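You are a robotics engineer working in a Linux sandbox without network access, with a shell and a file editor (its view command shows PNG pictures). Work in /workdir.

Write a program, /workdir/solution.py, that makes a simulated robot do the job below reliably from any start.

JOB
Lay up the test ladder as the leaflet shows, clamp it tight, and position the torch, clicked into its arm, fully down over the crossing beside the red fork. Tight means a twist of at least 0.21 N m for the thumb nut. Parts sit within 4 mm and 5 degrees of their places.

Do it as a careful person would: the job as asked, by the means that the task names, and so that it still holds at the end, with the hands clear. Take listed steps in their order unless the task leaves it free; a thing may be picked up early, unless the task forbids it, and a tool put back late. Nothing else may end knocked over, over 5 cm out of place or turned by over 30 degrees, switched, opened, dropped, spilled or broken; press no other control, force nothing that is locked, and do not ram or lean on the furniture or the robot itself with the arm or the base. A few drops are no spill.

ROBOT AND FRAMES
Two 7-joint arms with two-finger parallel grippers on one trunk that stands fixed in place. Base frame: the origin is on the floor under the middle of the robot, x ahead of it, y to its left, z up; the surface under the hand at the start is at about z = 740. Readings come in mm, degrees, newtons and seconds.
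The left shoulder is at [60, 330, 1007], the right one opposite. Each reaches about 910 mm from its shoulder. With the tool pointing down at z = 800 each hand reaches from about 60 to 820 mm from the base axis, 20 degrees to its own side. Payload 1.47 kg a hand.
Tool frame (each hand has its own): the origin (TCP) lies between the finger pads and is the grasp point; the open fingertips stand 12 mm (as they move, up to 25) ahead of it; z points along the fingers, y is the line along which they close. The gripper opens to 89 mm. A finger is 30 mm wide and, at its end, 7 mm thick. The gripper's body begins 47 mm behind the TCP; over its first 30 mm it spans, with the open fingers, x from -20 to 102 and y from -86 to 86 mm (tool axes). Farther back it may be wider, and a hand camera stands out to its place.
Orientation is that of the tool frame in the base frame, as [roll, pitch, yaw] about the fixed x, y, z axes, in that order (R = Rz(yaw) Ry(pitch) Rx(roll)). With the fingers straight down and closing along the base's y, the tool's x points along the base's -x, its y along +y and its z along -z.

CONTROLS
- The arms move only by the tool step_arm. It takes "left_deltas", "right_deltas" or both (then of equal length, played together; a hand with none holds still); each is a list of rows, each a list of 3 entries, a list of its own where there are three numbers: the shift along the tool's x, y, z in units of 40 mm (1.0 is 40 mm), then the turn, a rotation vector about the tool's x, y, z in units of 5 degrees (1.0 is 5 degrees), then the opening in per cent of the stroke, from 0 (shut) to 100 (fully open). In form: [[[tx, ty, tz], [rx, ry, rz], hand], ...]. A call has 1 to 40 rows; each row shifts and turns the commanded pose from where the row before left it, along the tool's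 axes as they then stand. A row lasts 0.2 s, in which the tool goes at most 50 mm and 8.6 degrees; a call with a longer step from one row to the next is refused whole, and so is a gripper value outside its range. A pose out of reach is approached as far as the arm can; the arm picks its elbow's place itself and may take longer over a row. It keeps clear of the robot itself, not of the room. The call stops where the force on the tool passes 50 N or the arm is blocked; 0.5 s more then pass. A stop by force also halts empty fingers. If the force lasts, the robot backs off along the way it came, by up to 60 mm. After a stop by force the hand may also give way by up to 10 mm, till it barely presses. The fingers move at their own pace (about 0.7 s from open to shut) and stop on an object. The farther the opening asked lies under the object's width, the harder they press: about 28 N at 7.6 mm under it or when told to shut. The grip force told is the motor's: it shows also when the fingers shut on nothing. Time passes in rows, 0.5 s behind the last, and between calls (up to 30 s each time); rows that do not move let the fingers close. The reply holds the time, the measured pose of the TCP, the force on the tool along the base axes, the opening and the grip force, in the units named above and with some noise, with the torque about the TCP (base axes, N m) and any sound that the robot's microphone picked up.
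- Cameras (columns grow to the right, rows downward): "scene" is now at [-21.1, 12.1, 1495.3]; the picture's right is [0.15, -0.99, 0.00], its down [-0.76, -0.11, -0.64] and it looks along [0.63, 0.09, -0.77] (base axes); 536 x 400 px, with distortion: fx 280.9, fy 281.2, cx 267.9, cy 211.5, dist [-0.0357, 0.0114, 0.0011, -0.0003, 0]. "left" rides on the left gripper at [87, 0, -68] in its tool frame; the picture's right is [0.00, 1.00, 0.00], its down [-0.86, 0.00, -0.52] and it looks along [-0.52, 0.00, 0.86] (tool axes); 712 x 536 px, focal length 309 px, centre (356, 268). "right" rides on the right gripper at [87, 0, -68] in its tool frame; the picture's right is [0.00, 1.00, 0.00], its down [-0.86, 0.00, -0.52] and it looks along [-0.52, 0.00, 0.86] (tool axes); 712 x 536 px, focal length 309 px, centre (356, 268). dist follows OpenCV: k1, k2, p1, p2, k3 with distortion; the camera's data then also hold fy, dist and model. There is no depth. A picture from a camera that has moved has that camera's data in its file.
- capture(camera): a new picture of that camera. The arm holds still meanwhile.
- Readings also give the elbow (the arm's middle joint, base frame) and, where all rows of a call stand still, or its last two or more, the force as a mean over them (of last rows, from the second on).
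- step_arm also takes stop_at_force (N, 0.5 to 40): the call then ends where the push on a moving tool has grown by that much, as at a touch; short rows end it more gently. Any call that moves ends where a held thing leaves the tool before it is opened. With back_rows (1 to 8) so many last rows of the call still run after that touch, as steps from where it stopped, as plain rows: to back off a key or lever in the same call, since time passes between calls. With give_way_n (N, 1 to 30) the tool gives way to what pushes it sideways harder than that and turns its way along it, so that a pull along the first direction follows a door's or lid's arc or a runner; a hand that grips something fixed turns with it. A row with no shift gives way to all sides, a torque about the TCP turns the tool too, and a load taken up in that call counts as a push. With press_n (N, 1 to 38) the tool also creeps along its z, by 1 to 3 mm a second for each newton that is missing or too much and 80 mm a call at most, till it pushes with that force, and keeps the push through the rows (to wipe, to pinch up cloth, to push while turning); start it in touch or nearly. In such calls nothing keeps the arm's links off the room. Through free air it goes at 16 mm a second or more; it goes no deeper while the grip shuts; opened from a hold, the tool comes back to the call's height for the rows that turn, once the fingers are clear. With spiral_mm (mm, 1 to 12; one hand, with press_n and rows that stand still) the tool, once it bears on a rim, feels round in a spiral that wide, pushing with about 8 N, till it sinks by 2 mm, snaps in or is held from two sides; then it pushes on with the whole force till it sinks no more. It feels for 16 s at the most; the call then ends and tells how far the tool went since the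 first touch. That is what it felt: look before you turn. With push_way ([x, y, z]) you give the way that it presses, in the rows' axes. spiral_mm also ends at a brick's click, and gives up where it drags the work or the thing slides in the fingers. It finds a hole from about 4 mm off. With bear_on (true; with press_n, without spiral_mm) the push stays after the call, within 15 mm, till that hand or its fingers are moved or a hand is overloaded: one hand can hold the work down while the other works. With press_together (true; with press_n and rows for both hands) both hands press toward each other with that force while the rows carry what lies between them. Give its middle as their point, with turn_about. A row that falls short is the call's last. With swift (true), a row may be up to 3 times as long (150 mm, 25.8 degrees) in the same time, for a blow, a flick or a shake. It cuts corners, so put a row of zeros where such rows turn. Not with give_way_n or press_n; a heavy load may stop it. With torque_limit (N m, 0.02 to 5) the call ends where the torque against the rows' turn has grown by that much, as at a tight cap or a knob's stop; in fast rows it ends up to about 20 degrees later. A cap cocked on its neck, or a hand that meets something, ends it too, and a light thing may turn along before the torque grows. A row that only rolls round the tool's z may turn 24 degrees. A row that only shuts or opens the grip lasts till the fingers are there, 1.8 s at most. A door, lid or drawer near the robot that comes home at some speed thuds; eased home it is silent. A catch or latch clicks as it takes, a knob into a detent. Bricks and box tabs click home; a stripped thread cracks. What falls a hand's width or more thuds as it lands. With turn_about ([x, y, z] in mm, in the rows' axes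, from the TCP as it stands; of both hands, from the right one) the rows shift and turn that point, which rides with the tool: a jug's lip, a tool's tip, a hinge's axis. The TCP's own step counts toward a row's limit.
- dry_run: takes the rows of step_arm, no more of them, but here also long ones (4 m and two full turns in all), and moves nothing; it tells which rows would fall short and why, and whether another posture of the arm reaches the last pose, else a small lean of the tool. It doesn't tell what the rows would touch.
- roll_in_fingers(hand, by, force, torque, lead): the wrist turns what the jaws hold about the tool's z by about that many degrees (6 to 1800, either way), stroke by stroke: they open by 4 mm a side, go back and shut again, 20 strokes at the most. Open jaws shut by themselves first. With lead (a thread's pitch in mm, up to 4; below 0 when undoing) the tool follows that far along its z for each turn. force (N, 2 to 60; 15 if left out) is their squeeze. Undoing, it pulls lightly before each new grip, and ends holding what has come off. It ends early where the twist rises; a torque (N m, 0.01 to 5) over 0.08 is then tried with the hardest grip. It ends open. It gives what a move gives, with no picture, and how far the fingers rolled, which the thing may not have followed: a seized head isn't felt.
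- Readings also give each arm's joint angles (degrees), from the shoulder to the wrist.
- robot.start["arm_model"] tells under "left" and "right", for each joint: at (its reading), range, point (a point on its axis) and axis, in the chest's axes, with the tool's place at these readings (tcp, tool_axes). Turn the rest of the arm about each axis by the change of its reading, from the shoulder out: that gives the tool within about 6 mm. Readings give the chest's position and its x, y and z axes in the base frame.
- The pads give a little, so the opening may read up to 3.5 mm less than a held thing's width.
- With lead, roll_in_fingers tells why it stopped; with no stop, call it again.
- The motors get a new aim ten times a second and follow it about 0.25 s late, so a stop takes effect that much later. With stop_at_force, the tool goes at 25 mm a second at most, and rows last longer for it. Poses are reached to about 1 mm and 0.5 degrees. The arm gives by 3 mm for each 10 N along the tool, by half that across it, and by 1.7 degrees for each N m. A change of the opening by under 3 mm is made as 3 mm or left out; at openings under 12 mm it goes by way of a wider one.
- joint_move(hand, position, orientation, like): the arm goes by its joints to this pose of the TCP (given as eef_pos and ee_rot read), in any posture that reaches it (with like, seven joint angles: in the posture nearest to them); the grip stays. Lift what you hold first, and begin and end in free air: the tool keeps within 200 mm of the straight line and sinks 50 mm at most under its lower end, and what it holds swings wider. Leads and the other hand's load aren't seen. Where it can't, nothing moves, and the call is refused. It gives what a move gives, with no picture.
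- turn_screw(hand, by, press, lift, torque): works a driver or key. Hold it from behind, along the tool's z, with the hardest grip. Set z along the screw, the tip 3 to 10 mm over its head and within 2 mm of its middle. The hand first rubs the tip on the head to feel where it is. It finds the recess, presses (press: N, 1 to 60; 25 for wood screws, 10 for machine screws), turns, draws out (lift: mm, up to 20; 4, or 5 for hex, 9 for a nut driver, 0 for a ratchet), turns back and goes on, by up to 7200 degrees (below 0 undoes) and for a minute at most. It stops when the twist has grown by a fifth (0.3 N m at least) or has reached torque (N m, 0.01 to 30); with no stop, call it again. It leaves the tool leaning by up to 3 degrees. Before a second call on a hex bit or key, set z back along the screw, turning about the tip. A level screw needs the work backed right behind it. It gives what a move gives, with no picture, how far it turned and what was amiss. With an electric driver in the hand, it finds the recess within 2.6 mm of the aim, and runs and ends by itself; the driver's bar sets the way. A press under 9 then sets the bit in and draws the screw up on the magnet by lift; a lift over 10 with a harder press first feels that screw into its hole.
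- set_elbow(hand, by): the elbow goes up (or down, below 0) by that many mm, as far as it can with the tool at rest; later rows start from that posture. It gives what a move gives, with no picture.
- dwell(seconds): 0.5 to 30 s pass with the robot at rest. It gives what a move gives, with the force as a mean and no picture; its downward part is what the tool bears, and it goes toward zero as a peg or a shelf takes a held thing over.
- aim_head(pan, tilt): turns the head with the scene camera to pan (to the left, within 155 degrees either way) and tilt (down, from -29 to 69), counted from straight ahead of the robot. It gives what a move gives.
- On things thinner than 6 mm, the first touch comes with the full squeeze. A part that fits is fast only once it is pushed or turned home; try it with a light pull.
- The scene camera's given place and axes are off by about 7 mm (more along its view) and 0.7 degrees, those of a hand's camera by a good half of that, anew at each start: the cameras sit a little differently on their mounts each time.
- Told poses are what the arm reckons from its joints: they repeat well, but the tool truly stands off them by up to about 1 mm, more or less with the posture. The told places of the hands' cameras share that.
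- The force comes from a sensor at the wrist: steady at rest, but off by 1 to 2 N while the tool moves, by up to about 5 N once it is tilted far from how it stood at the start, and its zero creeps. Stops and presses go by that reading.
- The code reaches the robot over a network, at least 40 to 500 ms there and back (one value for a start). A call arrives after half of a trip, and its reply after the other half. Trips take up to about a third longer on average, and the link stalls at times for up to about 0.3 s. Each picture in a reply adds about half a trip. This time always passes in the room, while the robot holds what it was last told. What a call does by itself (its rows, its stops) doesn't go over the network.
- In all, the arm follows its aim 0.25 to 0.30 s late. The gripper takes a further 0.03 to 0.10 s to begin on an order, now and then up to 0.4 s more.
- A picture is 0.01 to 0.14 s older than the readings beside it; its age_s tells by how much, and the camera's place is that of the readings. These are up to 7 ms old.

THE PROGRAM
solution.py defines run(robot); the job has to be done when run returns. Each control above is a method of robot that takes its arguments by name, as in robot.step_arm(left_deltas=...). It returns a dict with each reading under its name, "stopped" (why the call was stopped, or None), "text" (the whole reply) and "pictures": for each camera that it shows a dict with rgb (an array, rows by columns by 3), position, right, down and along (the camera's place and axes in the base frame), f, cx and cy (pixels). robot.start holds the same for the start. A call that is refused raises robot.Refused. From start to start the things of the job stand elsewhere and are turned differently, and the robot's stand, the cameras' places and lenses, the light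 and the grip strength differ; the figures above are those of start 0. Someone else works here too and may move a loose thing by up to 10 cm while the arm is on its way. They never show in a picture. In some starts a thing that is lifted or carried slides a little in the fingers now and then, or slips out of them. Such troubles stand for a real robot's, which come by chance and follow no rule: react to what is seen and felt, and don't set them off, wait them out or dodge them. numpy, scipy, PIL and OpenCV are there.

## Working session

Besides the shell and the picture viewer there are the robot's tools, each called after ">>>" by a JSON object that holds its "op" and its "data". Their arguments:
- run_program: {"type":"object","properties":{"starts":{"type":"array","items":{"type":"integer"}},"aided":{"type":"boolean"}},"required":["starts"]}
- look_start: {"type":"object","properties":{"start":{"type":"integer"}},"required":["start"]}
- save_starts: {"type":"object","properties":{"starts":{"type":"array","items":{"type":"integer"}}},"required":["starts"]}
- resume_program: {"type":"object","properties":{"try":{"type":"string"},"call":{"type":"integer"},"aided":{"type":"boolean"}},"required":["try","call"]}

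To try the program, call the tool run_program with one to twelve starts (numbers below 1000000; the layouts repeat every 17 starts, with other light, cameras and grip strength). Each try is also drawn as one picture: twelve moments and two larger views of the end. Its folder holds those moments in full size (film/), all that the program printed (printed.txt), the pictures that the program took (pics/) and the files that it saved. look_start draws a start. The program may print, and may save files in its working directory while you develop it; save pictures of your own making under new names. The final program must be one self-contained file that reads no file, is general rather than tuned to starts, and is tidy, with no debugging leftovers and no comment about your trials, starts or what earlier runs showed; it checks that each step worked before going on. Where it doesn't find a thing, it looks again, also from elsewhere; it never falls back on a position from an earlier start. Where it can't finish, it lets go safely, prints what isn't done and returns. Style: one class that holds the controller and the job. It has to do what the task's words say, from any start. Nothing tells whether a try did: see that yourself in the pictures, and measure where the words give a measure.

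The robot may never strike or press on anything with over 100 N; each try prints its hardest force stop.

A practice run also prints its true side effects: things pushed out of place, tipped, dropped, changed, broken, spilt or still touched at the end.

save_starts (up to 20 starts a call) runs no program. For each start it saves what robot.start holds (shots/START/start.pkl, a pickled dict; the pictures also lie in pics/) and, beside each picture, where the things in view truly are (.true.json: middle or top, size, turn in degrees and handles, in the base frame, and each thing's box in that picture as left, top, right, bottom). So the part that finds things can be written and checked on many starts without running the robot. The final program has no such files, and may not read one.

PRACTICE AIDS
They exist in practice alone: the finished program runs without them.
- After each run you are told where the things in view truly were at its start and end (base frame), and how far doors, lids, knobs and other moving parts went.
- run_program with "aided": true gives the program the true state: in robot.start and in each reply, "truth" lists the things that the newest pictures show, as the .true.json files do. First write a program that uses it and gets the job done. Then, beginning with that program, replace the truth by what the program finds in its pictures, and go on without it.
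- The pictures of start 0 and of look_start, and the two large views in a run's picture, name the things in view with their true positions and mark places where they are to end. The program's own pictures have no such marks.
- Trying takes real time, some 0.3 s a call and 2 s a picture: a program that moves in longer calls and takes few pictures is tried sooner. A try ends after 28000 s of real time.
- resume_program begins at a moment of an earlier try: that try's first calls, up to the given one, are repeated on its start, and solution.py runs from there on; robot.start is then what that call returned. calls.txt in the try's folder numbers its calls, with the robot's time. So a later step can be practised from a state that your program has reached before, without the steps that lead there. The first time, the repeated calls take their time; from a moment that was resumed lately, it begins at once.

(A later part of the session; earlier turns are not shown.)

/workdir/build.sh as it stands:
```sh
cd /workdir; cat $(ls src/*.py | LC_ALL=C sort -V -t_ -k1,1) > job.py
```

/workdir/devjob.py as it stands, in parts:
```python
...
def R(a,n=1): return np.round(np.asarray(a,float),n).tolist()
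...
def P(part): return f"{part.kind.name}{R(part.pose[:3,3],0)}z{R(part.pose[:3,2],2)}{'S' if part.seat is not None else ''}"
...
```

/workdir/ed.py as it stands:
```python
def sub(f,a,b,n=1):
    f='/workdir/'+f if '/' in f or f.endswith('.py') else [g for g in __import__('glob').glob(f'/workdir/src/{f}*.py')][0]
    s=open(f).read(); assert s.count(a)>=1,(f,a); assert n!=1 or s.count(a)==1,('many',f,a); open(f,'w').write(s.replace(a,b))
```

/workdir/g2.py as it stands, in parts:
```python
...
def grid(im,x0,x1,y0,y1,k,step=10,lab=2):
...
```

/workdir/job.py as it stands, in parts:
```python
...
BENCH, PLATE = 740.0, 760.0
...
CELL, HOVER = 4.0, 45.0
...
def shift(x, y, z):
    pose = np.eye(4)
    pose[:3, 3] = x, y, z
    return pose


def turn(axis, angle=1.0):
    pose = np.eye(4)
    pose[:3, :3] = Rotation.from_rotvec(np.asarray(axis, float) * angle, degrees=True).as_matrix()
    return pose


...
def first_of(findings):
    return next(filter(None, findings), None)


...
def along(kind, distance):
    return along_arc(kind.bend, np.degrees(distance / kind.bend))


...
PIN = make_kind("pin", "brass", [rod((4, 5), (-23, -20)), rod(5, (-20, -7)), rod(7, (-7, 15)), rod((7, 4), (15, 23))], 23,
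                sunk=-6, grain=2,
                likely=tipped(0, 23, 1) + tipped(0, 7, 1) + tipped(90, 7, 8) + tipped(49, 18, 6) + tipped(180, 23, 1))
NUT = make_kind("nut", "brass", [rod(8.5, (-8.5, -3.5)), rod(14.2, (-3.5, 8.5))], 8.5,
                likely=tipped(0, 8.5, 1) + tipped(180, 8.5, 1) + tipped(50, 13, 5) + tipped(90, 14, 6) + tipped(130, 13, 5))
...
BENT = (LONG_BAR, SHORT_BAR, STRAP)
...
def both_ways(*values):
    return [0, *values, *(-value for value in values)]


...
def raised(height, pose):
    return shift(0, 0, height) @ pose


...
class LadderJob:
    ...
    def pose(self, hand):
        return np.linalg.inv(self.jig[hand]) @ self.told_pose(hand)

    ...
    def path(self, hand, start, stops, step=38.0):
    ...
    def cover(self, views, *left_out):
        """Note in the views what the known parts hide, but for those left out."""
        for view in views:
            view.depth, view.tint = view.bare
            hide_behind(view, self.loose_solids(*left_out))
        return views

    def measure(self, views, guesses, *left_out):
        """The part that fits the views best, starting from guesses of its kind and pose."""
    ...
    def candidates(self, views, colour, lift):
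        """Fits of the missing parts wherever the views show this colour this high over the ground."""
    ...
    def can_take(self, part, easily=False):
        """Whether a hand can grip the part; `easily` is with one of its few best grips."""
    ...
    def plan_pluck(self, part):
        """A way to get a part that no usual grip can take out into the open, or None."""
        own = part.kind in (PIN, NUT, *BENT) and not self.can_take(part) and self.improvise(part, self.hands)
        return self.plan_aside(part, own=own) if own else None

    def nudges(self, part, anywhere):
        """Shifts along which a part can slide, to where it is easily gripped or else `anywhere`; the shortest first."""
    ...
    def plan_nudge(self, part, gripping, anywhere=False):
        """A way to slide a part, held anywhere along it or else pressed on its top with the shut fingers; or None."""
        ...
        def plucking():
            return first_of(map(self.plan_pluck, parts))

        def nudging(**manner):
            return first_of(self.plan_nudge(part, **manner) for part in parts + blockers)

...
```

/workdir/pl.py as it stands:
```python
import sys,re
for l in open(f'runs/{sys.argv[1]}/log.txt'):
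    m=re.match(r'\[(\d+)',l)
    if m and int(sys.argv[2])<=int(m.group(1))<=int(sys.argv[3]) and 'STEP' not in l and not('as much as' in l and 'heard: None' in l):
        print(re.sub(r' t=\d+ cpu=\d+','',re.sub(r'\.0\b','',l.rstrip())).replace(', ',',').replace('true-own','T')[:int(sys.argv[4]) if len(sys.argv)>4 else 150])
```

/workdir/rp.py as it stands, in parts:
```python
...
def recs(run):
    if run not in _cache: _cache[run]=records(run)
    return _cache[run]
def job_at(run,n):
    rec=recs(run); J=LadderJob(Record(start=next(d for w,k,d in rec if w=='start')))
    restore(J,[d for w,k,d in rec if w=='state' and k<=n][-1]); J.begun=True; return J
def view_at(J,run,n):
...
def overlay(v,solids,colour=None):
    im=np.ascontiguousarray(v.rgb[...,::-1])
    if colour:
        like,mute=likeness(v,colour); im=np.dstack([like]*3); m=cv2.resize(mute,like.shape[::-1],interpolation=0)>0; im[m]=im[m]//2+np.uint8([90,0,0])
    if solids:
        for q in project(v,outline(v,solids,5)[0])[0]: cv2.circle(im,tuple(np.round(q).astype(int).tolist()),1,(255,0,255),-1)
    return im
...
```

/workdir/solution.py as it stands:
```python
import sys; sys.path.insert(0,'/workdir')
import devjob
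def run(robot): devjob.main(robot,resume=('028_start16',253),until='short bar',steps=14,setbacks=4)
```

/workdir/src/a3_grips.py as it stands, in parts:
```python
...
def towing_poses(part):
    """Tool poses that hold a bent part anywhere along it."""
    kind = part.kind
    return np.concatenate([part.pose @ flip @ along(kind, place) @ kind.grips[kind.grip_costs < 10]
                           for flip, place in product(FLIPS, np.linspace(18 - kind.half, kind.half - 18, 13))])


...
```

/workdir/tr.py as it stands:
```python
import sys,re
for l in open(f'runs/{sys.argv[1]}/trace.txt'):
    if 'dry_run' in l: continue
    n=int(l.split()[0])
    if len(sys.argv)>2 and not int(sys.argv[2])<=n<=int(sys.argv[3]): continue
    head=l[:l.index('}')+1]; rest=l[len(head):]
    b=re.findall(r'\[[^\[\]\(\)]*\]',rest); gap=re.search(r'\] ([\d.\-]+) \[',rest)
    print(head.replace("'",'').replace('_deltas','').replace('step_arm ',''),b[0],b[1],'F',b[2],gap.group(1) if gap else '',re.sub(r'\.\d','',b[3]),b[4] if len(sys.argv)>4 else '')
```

```bash
cd /workdir; python3 pl.py 029_start16 250 330 190; python3 tr.py 029_start16 262 290 | cut -c1-200
```

```text
[261] confirm strap[2,258,757]z[1,0.09,-0] sc 0.71 moved 41.3 [261,257] T [-2.1,-1.9,-0.2] tilt 0 yaw 5
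[261] detect 2 views: short bar[5,279,759]z[1,0.07,-0]0.92 missing {}
[261] lose short bar[5,279,759]z[1,0.07,-0]
[268] confirm strap[1,258,757]z[1,0.09,-0] sc 0.81 moved 1.7 [268,265] T [-1.2,-1.6,-0.2] tilt 0 yaw 5
[268] detect 2 views: short bar[-2,278,758]z[1,0.09,0]0.78 missing {}
[268] NUDGE short bar[-2,278,758]z[1,0.09,0] gap 20 way [-39,22,0] left [126,279,785] [-0.17,-0.31,-0.94]
[270] lose short bar[-2,278,758]z[1,0.09,0]
[273]    step_arm stopped: stopped in row 4 (left hand): the held thing left the tool; the commanded pose is now the measured one heard: None
[273] SETBACK the left hand was stopped: stopped in row 4 (left hand): the held thing left the tool; the commanded pose is now the measured one < feel feel nudge nudge make_room
[279] confirm strap[2,258,757]z[1,0.08,-0] sc 0.76 moved 0.6 [279,276] T [-1.7,-1.7,-0.2] tilt 0 yaw 5
[279] detect 2 views: short bar[2,279,759]z[1,0.07,-0]0.93 missing {}
[279] lose short bar[2,279,759]z[1,0.07,-0]
[285] confirm strap[1,258,757]z[1,0.08,-0] sc 0.84 moved 0.8 [285,282] T [-0.9,-1.5,-0.2] tilt 0 yaw 5
[285] detect 2 views: short bar[2,279,759]z[1,0.07,0]0.96 missing {}
[285] IMPROVISE short bar[2,279,759]z[1,0.07,0] True
[285] IMPROVISE short bar[2,279,759]z[1,0.07,0] True
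[285] IMPROVISE short bar[2,279,759]z[1,0.07,0] True
[285] IMPROVISE short bar[2,279,759]z[1,0.07,0] True
[285] NUDGE short bar[2,279,759]z[1,0.07,0] gap 0 way [0,25,0] left [2,279,791] [-0,0,-1]
[287] lose short bar[2,279,759]z[1,0.07,0]
[289] felt short 5 at [2,279,791] F [0.4,-0.1,0.4]
[291] felt short 4.5 at [3,303,790] F [1.5,-1.9,2.7]
[293] felt short 5.8 at [2,304,836] F [0.7,0,0.1]
[299] confirm strap[1,257,757]z[1,0.08,0] sc 0.93 moved 0.3 [299,296] T [-0.9,-1.3,-0.2] tilt 0 yaw 5
[299] detect 2 views: short bar[4,301,759]z[1,-0.03,0]0.97 missing {}
[299] PLAN short bar[4,301,759]z[1,-0.03,0]->[-61,0,767] l C37 [t8 g28 c3] [t8 g19 c25 d0]
[305] confirm short bar[3,302,759]z[1,-0.03,0] sc 0.95 moved 0.6 [302,305] T [0.5,-1,-0.2] tilt 0 yaw -2
[310] took short bar[3,302,759]z[1,-0.03,0]->[-61,0,767] l C37 [t8 g28 c2] [t8 g19 c25 d0] gap 15.1
[313] in hand T [-0.5,-0.8,-0.2] tilt 0 yaw -90 gap 15.1 x [0,-1,0]
[320] confirm short bar[-60,1,766]z[-0,-1,-0]S sc 0.78 moved 1.6 [317,320] T [-1.5,-1.3,0.9] tilt 0 yaw -90
[321] END ['torch[141,-150,837]z[-0,0,1]','strap[1,257,757]z[1,0.08,0]','rung[27,-415,756]z[0.12,0.99,-0]','rung[-37,-430,756]z[-0.02,-1,0]','rung[-123,-403,756]z[0.07,1,-0]','rung[-199,-435
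263 t=401.9 {left: 5} [382.1, 585.4, 920.8] [179.7, -0.4, 20.1] F [0.2, 0.0, 0.0] 28.1 [-6, -9, -31, 133, -5, 54, -13] 
264 t=402.9 set_elbow {hand: left, by: 150} [381.9, 585.4, 920.8] [179.7, -0.5, 20.1] F [0.0, -0.2, -0.2] 28.1 [-6, -9, -31, 133, -5, 54, -13] 
267 t=406.2 {left: 11} [364.1, 603.3, 894.9] [179.8, 0.1, 79.8] F [0.2, -0.2, -0.1] 28.1 [-13, -6, -28, 136, -4, 49, 40] 
270 t=416.7 {left: 16} [577.5, 622.9, 828.6] [160.3, 5.0, -15.3] F [0.2, -0.2, -0.2] 19.9 [-27, 49, -8, 66, 15, 83, -53] 
271 t=419.7 {left: 12, stop_at_force: 4.5} [569.7, 609.2, 785.4] [160.3, 5.0, -15.3] F [0.0, -0.2, -0.6] 19.9 [-26, 48, -8, 74, 16, 76, -54] 
272 t=421.0 {left: 2} [569.6, 609.5, 785.7] [160.3, 5.0, -15.2] F [0.2, 0.1, -0.2] 12.5 [-26, 48, -8, 74, 16, 76, -54] 
273 t=422.4 {left: 12, stop_at_force: 12} [563.9, 614.9, 789.6] [160.5, 4.6, -15.1] F [0.3, 0.0, 0.1] 0.0 [-27, 47, -8, 75, 16, 75, -55] 
275 t=424.9 {left: 8} [376.4, 631.8, 919.4] [-179.9, -0.1, -20.0] F [0.6, 0.5, -0.1] 0.0 [-26, -3, -17, 128, -1, 54, -62] 
278 t=428.2 {left: 11} [373.7, 658.1, 894.8] [-179.8, -0.1, 40.1] F [-0.2, -0.3, -0.1] 0.0 [-27, 2, -18, 127, 0, 50, -6] 
281 t=432.5 {left: 5} [380.2, 584.5, 921.1] [-179.6, 0.0, 19.9] F [0.0, 0.0, -0.2] 0.0 [-23, -8, -14, 134, -3, 54, -16] 
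284 t=435.7 {left: 11} [362.1, 603.3, 895.3] [179.9, -0.3, 80.3] F [0.3, -0.2, 0.5] 0.0 [-28, -6, -13, 136, -2, 49, 39] 
287 t=471.7 {left: 25} [447.1, 609.6, 837.9] [-179.9, 0.1, -75.1] F [0.2, 0.0, 0.0] 0.0 [-29, 11, -6, 125, 2, 42, -112] 
288 t=475.1 {left: 13, stop_at_force: 3} [446.8, 609.7, 790.8] [-180.0, 0.1, -75.1] F [0.4, 0.0, 0.6] 0.0 [-29, 17, -6, 126, 3, 35, -113] 
289 t=476.3 {left: 3, stop_at_force: 3} [446.8, 609.8, 790.8] [-179.9, 0.1, -75.1] F [0.4, -0.1, 0.4] 0.0 [-29, 17, -6, 126, 3, 35, -113] 
290 t=478.4 {left: 7, press_n: 9, push_way: [0.0021943228683410487, -0.0009149619756116058, 0.9999971738918729]} [448.6, 632.8, 790.9] [-179.6, 0.1, -74.8] F [-0.3, -4.6, 9.8] 0.0 [-31, 19, -6, 123, 3
```

```bash
cd /workdir; sed -i 's/kind.grips\[kind.grip_costs < 10\]/kind.grips[kind.grip_costs < 8]/' src/a3_grips.py; sh build.sh; sed -i "s/resume=([^)]*)/resume=('028_start3',256)/" solution.py; cat solution.py
```

```text
import sys; sys.path.insert(0,'/workdir')
import devjob
def run(robot): devjob.main(robot,resume=('028_start3',256),until='short bar',steps=14,setbacks=4)
```

>>> {"op": "resume_program", "data": {"try": "028_start3", "call": 256, "aided": true}}

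```text
start 3: the program ran to its end; ended at 902 s after 246 calls; force stops 0; side effects: none; picture: runs/030_start3/film.png
truly, at the start (base frame, mm): locating pin middle [605.0, 460.0, 758.0], turned -123.0 degrees; locating pin middle [669.0, 675.0, 763.0], turned -57.0 degrees; locating pin middle [650.0, 356.0, 763.0], turned -100.0 degrees; locating pin middle [597.0, 598.0, 763.0], turned -54.0 degrees; long curved bar middle [490.0, 965.0, 759.0], turned 0.0 degrees; short curved bar middle [429.0, 1047.0, 747.0], turned -170.0 degrees; ladder rung middle [322.0, 265.0, 752.0], turned -6.0 degrees; ladder rung middle [379.0, 147.0, 756.0], turned 3.0 degrees; ladder rung middle [411.0, 147.0, 756.0], turned -4.0 degrees; ladder rung middle [447.0, 158.0, 756.0], turned 3.0 degrees; ladder rung middle [491.0, 155.0, 756.0], turned -3.0 degrees; ladder rung middle [527.0, 156.0, 756.0], turned -4.0 degrees; ladder rung middle [685.0, 243.0, 744.0], turned -32.0 degrees; clamp strap middle [490.0, 847.0, 757.0], turned 0.0 degrees; thumb nut middle [472.0, 545.0, 768.0], turned 123.0 degrees; thumb nut middle [522.0, 641.0, 768.0], turned 53.0 degrees
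truly, at the end (base frame, mm): locating pin middle [436.0, 681.0, 767.0], turned 49.0 degrees; locating pin middle [436.0, 479.0, 767.0], turned -162.0 degrees; locating pin middle [494.0, 696.0, 767.0], turned 31.0 degrees; long curved bar middle [507.0, 580.0, 767.0], turned -90.0 degrees; short curved bar middle [422.0, 579.0, 767.0], turned 89.0 degrees; ladder rung middle [322.0, 265.0, 752.0], turned -6.0 degrees; ladder rung middle [379.0, 147.0, 756.0], turned 3.0 degrees; ladder rung middle [411.0, 147.0, 756.0], turned -4.0 degrees; ladder rung middle [447.0, 158.0, 756.0], turned 3.0 degrees; ladder rung middle [491.0, 155.0, 756.0], turned -3.0 degrees; ladder rung middle [527.0, 156.0, 756.0], turned -4.0 degrees; ladder rung middle [685.0, 243.0, 744.0], turned -32.0 degrees; clamp strap middle [490.0, 847.0, 757.0], turned 0.0 degrees; thumb nut middle [563.0, 80.0, 748.0], turned -157.0 degrees; thumb nut middle [610.0, 140.0, 748.0], turned 30.0 degrees; tacking torch middle [635.0, 430.0, 837.0], turned -90.0 degrees
truly, parts that move: jig mast turns from 0 (shut) to 110 (open) degrees: 0 at the start, 0 to 0.2 on the way, 0.2 at the end; jig arm slides from 0 (shut) to 100 (open) mm: -0 at the start, -0 to -0 on the way, -0 at the end; jig carriage slides from 0 (shut) to 40 (open) mm: 1.2 at the start, 1.2 to 1.2 on the way, 1.2 at the end
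Setback: the left hand was stopped: stopped in row 3 (left hand): the held thing left the tool; the commanded pose is now the measured one
Setback: the left hand was stopped: stopped in row 30 (left hand): the held thing left the tool; the commanded pose is now the measured one
The job is done.
```

```bash
cd /workdir; python3 pl.py 030_start3 250 400 170;  sed -i "s/resume=([^)]*)/resume=('028_start3',441)/" solution.py
```

```text
[256] PLAN long bar[-4,400,759]z[1,-0,0]->[29,0,767] l C127 [t17 g20 c37] [t17 g19 c41 d0]
[262] confirm long bar[-5,399,759]z[1,0,-0] sc 0.87 moved 0.8 [259,262] T [0.6,0.1,0.1] tilt 0 yaw 0
[268] took long bar[-5,399,759]z[1,0,-0]->[29,0,767] l C85 [t14 g28 c38] [t14 g19 c31 d3] gap 14.8
[271] in hand T [0.3,-0.4,-0.7] tilt 2 yaw -91 gap 14.8 x [0.02,0.98,-0.21]
[278] confirm long bar[28,1,767]z[-0,-1,0]S sc 0.93 moved 1.1 [275,278] T [-0.5,-0.8,-0.2] tilt 0 yaw -90
[278] lose short bar[-63,455,747]z[-0.98,-0.17,0]
[284] detect 2 views: short bar[-64,455,747]z[-0.99,-0.17,0]1.00 missing {}
[284] IMPROVISE short bar[-64,455,747]z[-0.99,-0.17,0] True
[284] PLAN short bar[-64,455,747]z[-0.99,-0.17,0] ASIDE->[-28,-560,747] l C183 [t17 g20 c39] [t17 g24 c8 d3]
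[290] confirm short bar[-64,455,747]z[-0.98,-0.17,0] sc 0.95 moved 0.6 [287,290] T [0.9,-0,0.3] tilt 0 yaw -170
[290] IMPROVISE short bar[-64,455,747]z[-0.98,-0.17,0] True
[295]    step_arm stopped: stopped in row 3 (left hand): the held thing left the tool; the commanded pose is now the measured one heard: None
[295] SETBACK the left hand was stopped: stopped in row 3 (left hand): the held thing left the tool; the commanded pose is now the measured one < feel feel take take carr
[303] detect 2 views: short bar[-81,457,749]z[-0.99,-0.13,0.03]0.90 missing {}
[303] PLAN short bar[-81,457,749]z[-0.99,-0.13,0.03]->[-61,0,767] l C108 [t21 g20 c39] [t17 g19 c21 d0]
[309] confirm short bar[-65,460,747]z[-0.99,-0.17,0] sc 0.94 moved 18.6 [306,309] T [0.6,0.5,0.3] tilt 0 yaw -170
[309] lose short bar[-65,460,747]z[-0.99,-0.17,0]
[315] confirm strap[-3,279,754]z[1,0.04,0.03] sc 0.59 moved 14.6 [312,315] T [-1.6,2.9,3.3] tilt 0 yaw 0
[315] detect 2 views: short bar[-86,456,747]z[-0.99,-0.11,0]0.99 missing {}
[315] IMPROVISE short bar[-86,456,747]z[-0.99,-0.11,0] True
[315] PLAN short bar[-86,456,747]z[-0.99,-0.11,0] ASIDE->[-28,-560,747] l C168 [t13 g20 c34] [t13 g19 c9 d0]
[321] confirm short bar[-65,460,747]z[-0.99,-0.17,0] sc 0.95 moved 22.1 [318,321] T [0.8,0.4,0.3] tilt 0 yaw -170
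[321] IMPROVISE short bar[-65,460,747]z[-0.99,-0.17,0] True
[326] took short bar[-65,460,747]z[-0.99,-0.17,0] ASIDE->[-28,-560,747] l C141 [t17 g20 c34] [t17 g24 c10 d3] gap 15.2
[328]    step_arm stopped: stopped in row 30 (left hand): the held thing left the tool; the commanded pose is now the measured one heard: thud
[328] SETBACK the left hand was stopped: stopped in row 30 (left hand): the held thing left the tool; the commanded pose is now the measured one < move travel travel deli
[338] confirm nut[117,-440,748]z[-0,-0,1] sc 0.59 moved 0.7 [338,334] T [-0.9,-0.5,-1.1] tilt 0 yaw 30
[338] confirm nut[69,-500,749]z[0,0,1] sc 0.88 moved 1 [338,334] T [-0.3,0.2,-1] tilt 0 yaw -157
[338] detect 2 views: missing {'short bar': 1}
[346] confirm rung[191,-338,744]z[0.52,0.85,-0] sc 1.02 moved 0.4 [342,338] T [0.1,0.8,-0.7] tilt 0 yaw -32
[346] confirm rung[-3,-425,756]z[0.05,1,-0] sc 1.03 moved 0.2 [334,342,346] T [-0.1,0,-0.3] tilt 0 yaw -3
[346] confirm rung[33,-425,756]z[-0.07,-1,-0] sc 1.01 moved 0.5 [334,342,346] T [0.4,0.9,-0.4] tilt 0 yaw -4
[346] confirm rung[-47,-422,756]z[0.05,-1,-0] sc 1.03 moved 0.3 [334,342,346] T [0.2,0.3,-0.2] tilt 0 yaw 3
[346] confirm rung[-83,-434,756]z[0.06,1,0] sc 0.83 moved 0.9 [334,342] T [0.2,0.6,-0.1] tilt 0 yaw -4
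[346] confirm nut[116,-440,749]z[-0,0,1] sc 0.80 moved 0.4 [334,346,342] T [-0.5,-0.3,-1.1] tilt 0 yaw 30
[346] confirm nut[69,-501,749]z[0,-0,1] sc 0.80 moved 0.7 [334,342,346] T [0.4,0.5,-1] tilt 0 yaw -157
[346] detect 4 views: missing {'short bar': 1}
[358] detect 4 views: missing {'short bar': 1}
```

>>> {"op": "resume_program", "data": {"try": "028_start3", "call": 441, "aided": true}}

```text
start 3: the program ran to its end; ended at 1064 s after 114 calls; force stops 0; side effects: none; picture: runs/031_start3/film.png
truly, at the start (base frame, mm): locating pin middle [605.0, 460.0, 758.0], turned -123.0 degrees; locating pin middle [669.0, 675.0, 763.0], turned -57.0 degrees; locating pin middle [650.0, 356.0, 763.0], turned -100.0 degrees; locating pin middle [597.0, 598.0, 763.0], turned -54.0 degrees; long curved bar middle [490.0, 965.0, 759.0], turned 0.0 degrees; short curved bar middle [429.0, 1047.0, 747.0], turned -170.0 degrees; ladder rung middle [322.0, 265.0, 752.0], turned -6.0 degrees; ladder rung middle [379.0, 147.0, 756.0], turned 3.0 degrees; ladder rung middle [411.0, 147.0, 756.0], turned -4.0 degrees; ladder rung middle [447.0, 158.0, 756.0], turned 3.0 degrees; ladder rung middle [491.0, 155.0, 756.0], turned -3.0 degrees; ladder rung middle [527.0, 156.0, 756.0], turned -4.0 degrees; ladder rung middle [685.0, 243.0, 744.0], turned -32.0 degrees; clamp strap middle [490.0, 847.0, 757.0], turned 0.0 degrees; thumb nut middle [472.0, 545.0, 768.0], turned 123.0 degrees; thumb nut middle [522.0, 641.0, 768.0], turned 53.0 degrees
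truly, at the end (base frame, mm): locating pin middle [495.0, 464.0, 767.0], turned 154.0 degrees; locating pin middle [436.0, 681.0, 767.0], turned 49.0 degrees; locating pin middle [436.0, 479.0, 767.0], turned -162.0 degrees; locating pin middle [494.0, 696.0, 767.0], turned 31.0 degrees; long curved bar middle [503.0, 641.0, 777.0], turned -92.0 degrees; short curved bar middle [422.0, 580.0, 767.0], turned -90.0 degrees; ladder rung middle [322.0, 265.0, 752.0], turned -6.0 degrees; ladder rung middle [379.0, 147.0, 756.0], turned 3.0 degrees; ladder rung middle [411.0, 147.0, 756.0], turned -4.0 degrees; ladder rung middle [447.0, 158.0, 756.0], turned 3.0 degrees; ladder rung middle [491.0, 155.0, 756.0], turned -3.0 degrees; ladder rung middle [527.0, 156.0, 756.0], turned -4.0 degrees; ladder rung middle [685.0, 243.0, 744.0], turned -32.0 degrees; clamp strap middle [491.0, 810.0, 757.0], turned 1.0 degrees; thumb nut middle [563.0, 80.0, 748.0], turned -157.0 degrees; thumb nut middle [610.0, 140.0, 748.0], turned 30.0 degrees
truly, parts that move: jig carriage slides from 0 (shut) to 40 (open) mm: -0 at the start, -0 to -0 on the way, -0 at the end; jig mast turns from 0 (shut) to 110 (open) degrees: 0 at the start, 0 to 0 on the way, 0 at the end; jig arm slides from 0 (shut) to 100 (open) mm: 0 at the start, 0 to 0 on the way, 0 at the end
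Setback: the left hand fell short of its goal
The job is done.
```

```bash
cd /workdir; python3 pl.py 031_start3 440 600 170
```

```text
[443] SETBACK the left hand fell short of its goal < move look_at survey search_near step
[455] detect 4 views: missing {'short bar': 1}
[503] lose strap[-4,282,757]z[1,0,-0]
[503] NOT CONFIRMED strap[-4,282,757]z[1,0,-0] sc 0.10 moved 69.9 [464,470] T [68.7,-31.8,0] tilt 0 yaw 1
[503] confirm rung[190,-338,744]z[0.52,0.85,-0] sc 1.04 moved 0.3 [488,491] T [0.5,0.7,-0.7] tilt 0 yaw -32
[503] confirm rung[-3,-425,756]z[0.04,1,-0] sc 1.02 moved 0.2 [488,494] T [-0.2,-0.1,-0.3] tilt 0 yaw -3
[503] confirm rung[-47,-422,756]z[0.05,-1,-0] sc 0.99 moved 0.2 [488,494] T [0,0.1,-0.2] tilt 0 yaw 3
[503] confirm rung[-115,-433,756]z[0.06,-1,0] sc 0.98 moved 0.3 [497,494] T [0.1,0.3,-0] tilt 0 yaw 3
[503] confirm rung[-82,-433,759]z[0.09,1,0.04] sc 0.84 moved 6.3 [497,494] T [-0.6,-0.1,-3.2] tilt 0 yaw -4
[503] confirm rung[-172,-314,752]z[0.11,0.99,-0.11] sc 0.93 moved 1.6 [494,497] T [0,-0.7,0.1] tilt 6 yaw -6
[503] confirm nut[116,-439,749]z[-0,0,1] sc 0.61 moved 0.3 [491,488] T [-0.1,-0.7,-1.1] tilt 0 yaw 30
[503] detect 16 views: strap[-4,244,757]z[1,0.02,-0]0.92 short bar[-63,455,747]z[-0.98,-0.17,-0]0.88 missing {}
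[503] lose short bar[-63,455,747]z[-0.98,-0.17,-0]
[509] detect 2 views: short bar[-63,455,747]z[-0.98,-0.17,0]1.00 missing {}
[509] IMPROVISE short bar[-63,455,747]z[-0.98,-0.17,0] True
[509] PLAN short bar[-63,455,747]z[-0.98,-0.17,0] ASIDE->[-28,-560,747] l C183 [t17 g20 c39] [t17 g24 c8 d3]
[515] confirm short bar[-64,455,747]z[-0.98,-0.17,0] sc 0.94 moved 0.7 [512,515] T [1.1,0.1,0.3] tilt 0 yaw -170
[515] IMPROVISE short bar[-64,455,747]z[-0.98,-0.17,0] True
[520] took short bar[-64,455,747]z[-0.98,-0.17,0] ASIDE->[-28,-560,747] l C122 [t17 g20 c37] [t17 g24 c10 d3] gap 15.6
[525] in hand T [0.6,0.1,-0.3] tilt 6 yaw -180 gap 15.2 x [1,-0.07,-0]
[532] confirm short bar[-27,-560,747]z[-1,-0.01,-0] sc 0.95 moved 2.1 [529,532] T [-0,0.9,-0.3] tilt 0 yaw -179
[532] PLAN short bar[-27,-560,747]z[-1,-0.01,-0]->[-61,0,767] l C26 [t0 g28 c2] [t0 g19 c25 d0]
[538] confirm short bar[-27,-560,747]z[-1,-0.01,-0] sc 0.96 moved 0.3 [535,538] T [-0.3,0.9,-0.3] tilt 0 yaw -179
[543] took short bar[-27,-560,747]z[-1,-0.01,-0]->[-61,0,767] l C24 [t0 g28 c0] [t0 g19 c24 d0] gap 14.4
[546] in hand T [0.5,0.1,-1.1] tilt 4 yaw -90 gap 14.4 x [0,1,0]
[553] confirm short bar[-61,-1,766]z[0,-1,0]S sc 0.88 moved 1.1 [550,553] T [0.6,0.5,0.8] tilt 0 yaw -90
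[555] END ['torch[141,-151,837]z[0,-0,1]','rung[190,-338,744]z[0.52,0.85,-0]','rung[-3,-425,756]z[0.04,1,-0]','rung[33,-425,756]z[-0.07,-1,-0]','rung[-47,-422,756]z[0.05,
```

```bash
cd /workdir; python3 pl.py 030_start3 358 520 150 | grep -v "confirm rung\|confirm nut"; cat > t22.py <<'E'
from rp import *
J=job_at('030_start3',284); p=next(p for p in J.parts if p.kind is SHORT_BAR); print(P(p))
print(J.can_take(p),J.can_take(p,True)); print([R(w,0) for w in J.nudges(p,False)])
n=J.plan_nudge(p,True); print(n and (n.way,n.tool))
o=p.pose
for d in (45,70,100,140):
    p.pose=shift(-d,0,0)@o; print(d,J.can_take(p),J.can_take(p,True))
E
python3 t22.py
```

```text
[358] detect 4 views: missing {'short bar': 1}
[406] confirm strap[-6,281,756]z[1,0.01,-0.01] sc 0.82 moved 19.4 [367,370] T [1.8,-0,-1.1] tilt 0 yaw 0
[406] detect 16 views: missing {'short bar': 1}
[442] detect 12 views: missing {'short bar': 1}
[478] confirm torch[141,-150,836]z[0,-0,1] sc 0.86 moved 1.3 [469,475]
[478] confirm strap[-4,282,757]z[1,-0,-0] sc 0.92 moved 6.6 [454,451,448] T [0.3,-0.5,0.1] tilt 0 yaw 0
[478] detect 12 views: short bar[-8,-178,785]z[0.73,0.66,0.18]0.75 missing {}
[478] PLAN short bar[-8,-178,785]z[0.73,0.66,0.18]->[-61,0,767] l C56 [t2 g28 c1] [t30 g19 c23 d6]
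[484] confirm short bar[-11,-180,784]z[0.72,0.66,0.19] sc 0.77 moved 4.3 [481,484] T [3.5,2.3,0.2] tilt 149 yaw -138
[489] took short bar[-11,-180,784]z[0.72,0.66,0.19]->[-61,0,767] l C48 [t12 g28 c5] [t20 g24 c22 d6] gap 15.6
[493] in hand T [-0.3,-3.5,-0.2] tilt 180 yaw 90 gap 15.6 x [0.01,-1,-0]
[495] felt short 2.7 at [-53,-0,795] F [0.8,1.5,-3.3]
[501] confirm short bar[-60,1,767]z[-0,-1,-0]S sc 0.69 moved 1.5 [498,501] T [0.3,-2.2,0.3] tilt 180 yaw 89
[502] END ['torch[141,-150,836]z[0,-0,1]','strap[-4,282,757]z[1,-0,-0]','rung[191,-338,744]z[0.52,0.85,-0]','rung[-3,-425,756]z[0.04,1,-0]','rung[33,-
short bar[-64.0, 455.0, 747.0]z[-0.99, -0.17, 0.0]
False False
[[-70.0, 0.0, 0.0], [-100.0, 0.0, 0.0]]
None
45 True False
70 True True
100 True True
140 True True
```

```bash
cd /workdir; cat > t23.py <<'E'
from rp import *
import sys
run='030_start3'; J=job_at(run,346); allv=[k for w,k,d in recs(run) if w=='view']
for lo,hi in ((330,346),(347,358),(359,406)):
    vs=J.cover([view_at(J,run,n) for n in allv if lo<=n<=hi]); print(len(vs),'views')
    for lift in (8,17,30):
        print(' ',lift,[(R(p.pose[:3,3],0),round(p.score,2)) for p in J.candidates(vs,'dark',lift)])
    if lo==347:
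        ims=[cv2.resize(np.hstack([overlay(v,None),overlay(v,None,'dark')]),None,fx=.7,fy=.7) for v in vs[2:]]
        cv2.imwrite('o.png',np.vstack(ims))
E
python3 t23.py | sed 's/\.0\b//g'; python3 tr.py 030_start3 326 329 | cut -c1-150
```

```text
4 views
  8 [([-17, -147, 762], np.float64(0.2)), ([-55, -185, 759], np.float64(-0.06)), ([-51, -180, 752], np.float64(0.2)), ([17, -98, 769], np.float64(0.31)), ([-61, 0, 767], 0)]
  17 [([-89, -258, 747], np.float64(-0.26)), ([6, -161, 790], np.float64(0.22)), ([20, -111, 777], np.float64(0.26)), ([-25, -162, 764], np.float64(0.39))]
  30 [([-64, -259, 772], np.float64(0.03)), ([12, -155, 786], np.float64(0.18)), ([27, -114, 783], np.float64(0.27)), ([-38, -171, 759], np.float64(-0.23))]
4 views
  8 [([-7, -174, 770], np.float64(0.38)), ([-10, -177, 772], np.float64(0.44)), ([-88, 13, 760], np.float64(0.03)), ([-89, 21, 759], np.float64(-0.02)), ([-61, -0, 767], np.float64(0.11))]
  17 [([-6, -173, 770], np.float64(0.41)), ([-7, -174, 770], np.float64(0.4)), ([-88, 15, 759], np.float64(0.07)), ([-88, 23, 761], np.float64(0.17))]
  30 [([-10, -178, 775], np.float64(0.46)), ([-9, -177, 775], np.float64(0.46)), ([-88, 22, 762], np.float64(0.14)), ([-88, 22, 760], np.float64(0.11))]
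16 views
  8 [([-8, -177, 779], np.float64(0.4)), ([-8, -174, 773], np.float64(0.26)), ([-24, -194, 763], np.float64(0.12)), ([30, -30, 759], np.float64(0.28)), ([-62, -0, 767], np.float64(0.11))]
  17 [([-8, -177, 780], np.float64(0.46)), ([-19, -189, 773], np.float64(0.16)), ([30, 30, 761], np.float64(0.19)), ([84, -162, 744], np.float64(-0.17))]
  30 [([-4, -174, 781], np.float64(0.14)), ([-15, -185, 774], np.float64(0.27)), ([26, -51, 758], np.float64(-0.03)), ([26, -61, 760], np.float64(0.05))]
326 t=619.8 {left: 3, stop_at_force: 15} [381.4, 1027.8, 776.4] [-163.1, 0.0, 2.9] F [0.1, 0.4, -2.9] 15.2 [-68, 67, 11, 48, -23, 51, -49] 
328 t=628.1 {left: 40} [537.8, 212.8, 1036.5] [-163.1, -0.2, -4.6] F [0.7, 0.6, -0.1] 0.0 [-22, 8, 46, 98, -22, 82, 24] 
329 t=629.8 {left: 2} [537.5, 212.7, 1036.3] [-163.1, -0.2, -4.6] F [0.6, 0.4, -0.3] 20.0 [-22, 8, 46, 99, -22, 82, 24] 
```

View /workdir/o.png

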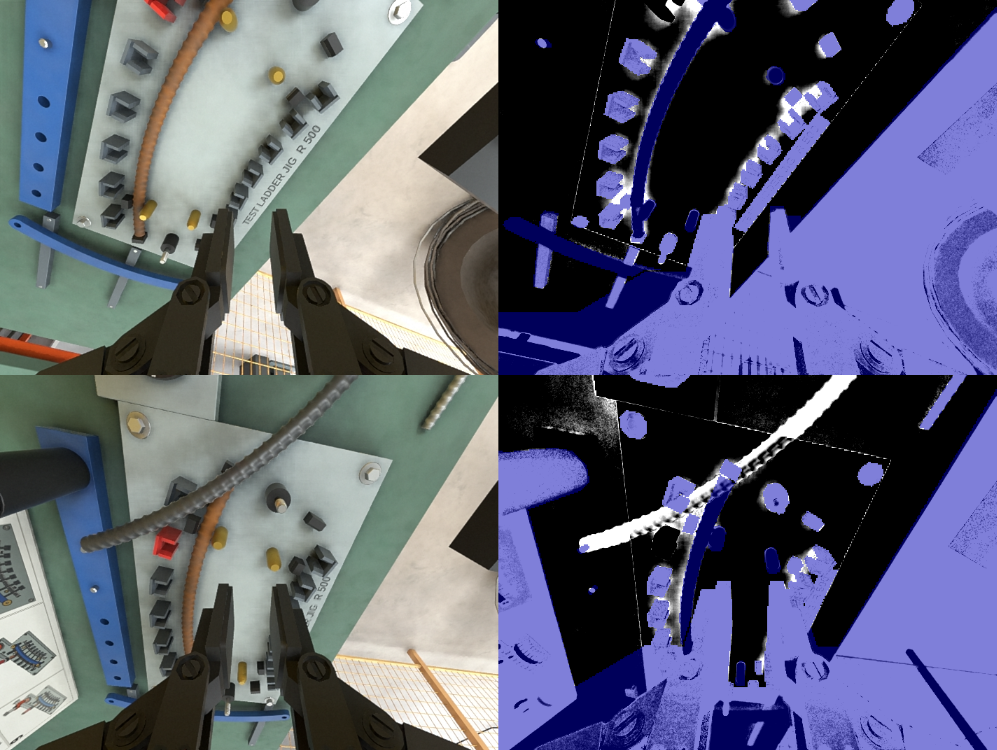

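```bash
cd /workdir; cat > /tmp/e4.py <<'E'
import sys; sys.path.insert(0,'/workdir')
from ed import sub
sub('a3','''    kind = part.kind
    return np.concatenate([part.pose @ flip @ along(kind, place) @ kind.grips[kind.grip_costs < 8]
''','''    kind = part.kind
    square = kind.grips[(kind.grip_costs < SOUND) & (abs(kind.grips[:, 2, 0]) > 0.999)]
    return np.concatenate([part.pose @ flip @ along(kind, place) @ square
''')
sub('a1','CELL, HOVER = 4.0, 45.0','CELL, HOVER, SOUND = 4.0, 45.0, 20.0')
sub('a1','BENCH, PLATE = 740.0, 760.0','BENCH, SLATS, PLATE = 740.0, 752.0, 760.0')
sub('a1','(224, 425), (BENCH, 752)','(224, 425), (BENCH, SLATS)')
sub('a1','(y - 8, y + 8), (BENCH, 752)','(y - 8, y + 8), (BENCH, SLATS)')
sub('a3','for height in (BENCH, 752)','for height in (BENCH, SLATS)')
sub('g_','kind.grip_costs[ranked] < 20]','kind.grip_costs[ranked] < SOUND]')
sub('g_','''            places = np.array([26, -26, 48, -48])
            return Record(grips=np.concatenate([along(kind, place) @ kind.grips for place in places]),
                          grip_costs=np.add.outer(abs(places), kind.grip_costs).ravel())''','''            places, sound = np.array([26, -26, 40, -40]), kind.grip_costs < SOUND
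            return Record(grips=np.concatenate([along(kind, place) @ kind.grips[sound] for place in places]),
                          grip_costs=np.add.outer(abs(places), kind.grip_costs[sound]).ravel())''')
sub('g_','''        own = part.kind in (PIN, NUT, *BENT) and not self.can_take(part)''','''        own = not self.can_take(part)''')
sub('h_','''        def plucking():
            return first_of(map(self.plan_pluck, parts))
''','''        def plucking(kinds=(PIN, NUT)):
            return first_of(self.plan_pluck(part) for part in parts if part.kind in kinds)
''')
sub('h_','''nudging(gripping=False)
                or nudging''','''nudging(gripping=False)
                or plucking(BENT) or nudging''')
sub('g_','''        """Free places on the bench for a part, with their costs: open to above, in easy reach, away from the edge."""''',
'''        """Free places on bench or slats for a part, with their costs: open to above, in easy reach, away from the edge."""''')
sub('g_','''        grid = np.array(list(product(np.arange(-172, 300, 16), np.arange(-620, 621, 20), [BENCH])))
''','''        grid = np.array([*product(range(-172, 300, 16), range(-620, 621, 20), [BENCH]),
                         *product([-4], range(250, 405, 8), [SLATS])])
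''')
sub('g_','''            for k in np.argsort(costs):
                points = shape + grid[k]
''','''            for k in np.argsort(costs):
                racked = grid[k, 2] == SLATS and kind in BENT and abs(rest[0, 2]) > 0.99
                points = shape + grid[k] + 18 * Z * racked
''')
sub('f_find','''        return [self.measure(views, group) for group in guesses]
''','''        parts = sorted((self.measure(views, group) for group in guesses), key=lambda part: -part.score)
        if parts and parts[0].kind.half > 50 and 0.25 < parts[0].score < 0.65:
            propped = [(parts[0].kind, raised(rise, parts[0].pose) @ turn(Z, roll) @ turn(X, pitch))
                       for rise, roll, pitch in product((0, 12), both_ways(40), both_ways(8))]
            parts.append(self.measure(views, propped))
        return parts
''')
E
python3 /tmp/e4.py; sh build.sh; python3 t22.py; sed -i 's/    if lo==347:/    if 0:/' t23.py;  python3 t23.py | sed 's/\.0\b//g; s/np.float64//g'; timeout 500 python3 t9.py 3 9 16
```

```text
short bar[-64.0, 455.0, 747.0]z[-0.99, -0.17, 0.0]
False False
[[-70.0, 0.0, 0.0], [-100.0, 0.0, 0.0]]
(array([-70.,   0.,   0.]), array([[  -0.99,    0.13,    0.02, -188.56],
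       [   0.13,    0.98,    0.14,  449.24],
       [   0.  ,    0.14,   -0.99,  768.7 ],
       [   0.  ,    0.  ,    0.  ,    1.  ]]))
45 True False
70 True True
100 True True
140 True True
4 views
  8 [([17, -98, 769], (0.31)), ([-17, -147, 762], (0.2)), ([-51, -180, 752], (0.2)), ([-61, 0, 767], 0), ([-55, -185, 759], (-0.06)), ([24, -82, 771], (0.39))]
  17 [([-25, -162, 764], (0.39)), ([20, -111, 777], (0.26)), ([6, -161, 790], (0.22)), ([-89, -258, 747], (-0.26)), ([-32, -158, 758], (0.18))]
  30 [([27, -114, 783], (0.27)), ([12, -155, 786], (0.18)), ([-64, -259, 772], (0.03)), ([-38, -171, 759], (-0.23)), ([39, -106, 785], (0.24))]
4 views
  8 [([-10, -177, 772], (0.44)), ([-7, -174, 770], (0.38)), ([-61, -0, 767], (0.11)), ([-88, 13, 760], (0.03)), ([-89, 21, 759], (-0.02)), ([-10, -177, 773], (0.47))]
  17 [([-6, -173, 770], (0.41)), ([-7, -174, 770], (0.4)), ([-88, 23, 761], (0.17)), ([-88, 15, 759], (0.07)), ([-3, -172, 781], (0.47))]
  30 [([-10, -178, 775], (0.46)), ([-9, -177, 775], (0.46)), ([-88, 22, 762], (0.14)), ([-88, 22, 760], (0.11)), ([-10, -177, 774], (0.47))]
16 views
  8 [([-8, -177, 779], (0.4)), ([30, -30, 759], (0.28)), ([-8, -174, 773], (0.26)), ([-24, -194, 763], (0.12)), ([-62, -0, 767], (0.11)), ([-8, -178, 786], (0.68))]
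  17 [([-8, -177, 780], (0.46)), ([30, 30, 761], (0.19)), ([-19, -189, 773], (0.16)), ([84, -162, 744], (-0.17)), ([-8, -178, 786], (0.68))]
  30 [([-15, -185, 774], (0.27)), ([-4, -174, 781], (0.14)), ([26, -61, 760], (0.05)), ([26, -51, 758], (-0.03)), ([-7, -178, 786], (0.44))]
3 23 moves 14 s
   pin[110.0, -120.0, 758.0]z[0.75, 0.0, 0.67] ASIDE->[116.0, -480.0, 763.0] l C66 [t13 g26 c15] [t54 g24 c26 d0] 4s
   long bar[-5.0, 400.0, 759.0]z[1.0, 0.0, -0.0]->[29.0, 0.0, 767.0] l C82 [t14 g28 c35] [t14 g19 c31 d3] 0s
   lose short bar[-64.0, 455.0, 747.0]z[-0.98, -0.17, 0.0] 0s
   NUDGE short bar[-64.0, 455.0, 747.0]z[-0.98, -0.17, 0.0] gap 20 [-70.0, 0.0, 0.0] left at [-189.0, 449.0, 769.0] z[0.02, 0.14, -0.99] 0s
   short bar[-134.0, 455.0, 747.0]z[-0.98, -0.17, 0.0]->[-61.0, 0.0, 767.0] l C81 [t13 g20 c39] [t13 g19 c27 d0] 0s
9 21 moves 27 s
   pin[209.0, 53.0, 763.0]z[-0.0, -0.0, 1.0]->[-58.0, -101.0, 767.0] l C33 [t12 g26 c20] [t12 g24 c5 d0] 7s
   pin[146.0, -247.0, 763.0]z[0.0, -0.0, 1.0]->[-0.0, -115.0, 767.0] l C79 [t36 g26 c45] [t36 g24 c20 d0] 4s
   long bar[-4.0, 479.0, 747.0]z[-0.91, 0.42, -0.0] ASIDE->[4.0, -540.0, 747.0] l C139 [t17 g20 c32] [t17 g24 c10 d3] 2s
   short bar[-38.0, 355.0, 763.0]z[1.0, -0.04, -0.03]->[-61.0, 0.0, 767.0] l C45 [t17 g28 c7] [t8 g19 c28 d0] 1s
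16 21 moves 17 s
   long bar[11.0, 445.0, 748.0]z[-0.94, -0.33, 0.05] ASIDE->[4.0, -560.0, 747.0] l C112 [t3 g28 c3] [t13 g24 c12 d3] 1s
   short bar[-4.0, 340.0, 759.0]z[1.0, 0.0, -0.0]->[-61.0, 0.0, 767.0] l C39 [t8 g28 c4] [t8 g19 c26 d0] 0s
   nut[15.0, -347.0, 754.0]z[0.53, 0.59, 0.61] ASIDE->[-28.0, -500.0, 756.0] l C146 [t40 g42 c14] [t0 g39 c1 d0] 5s
```

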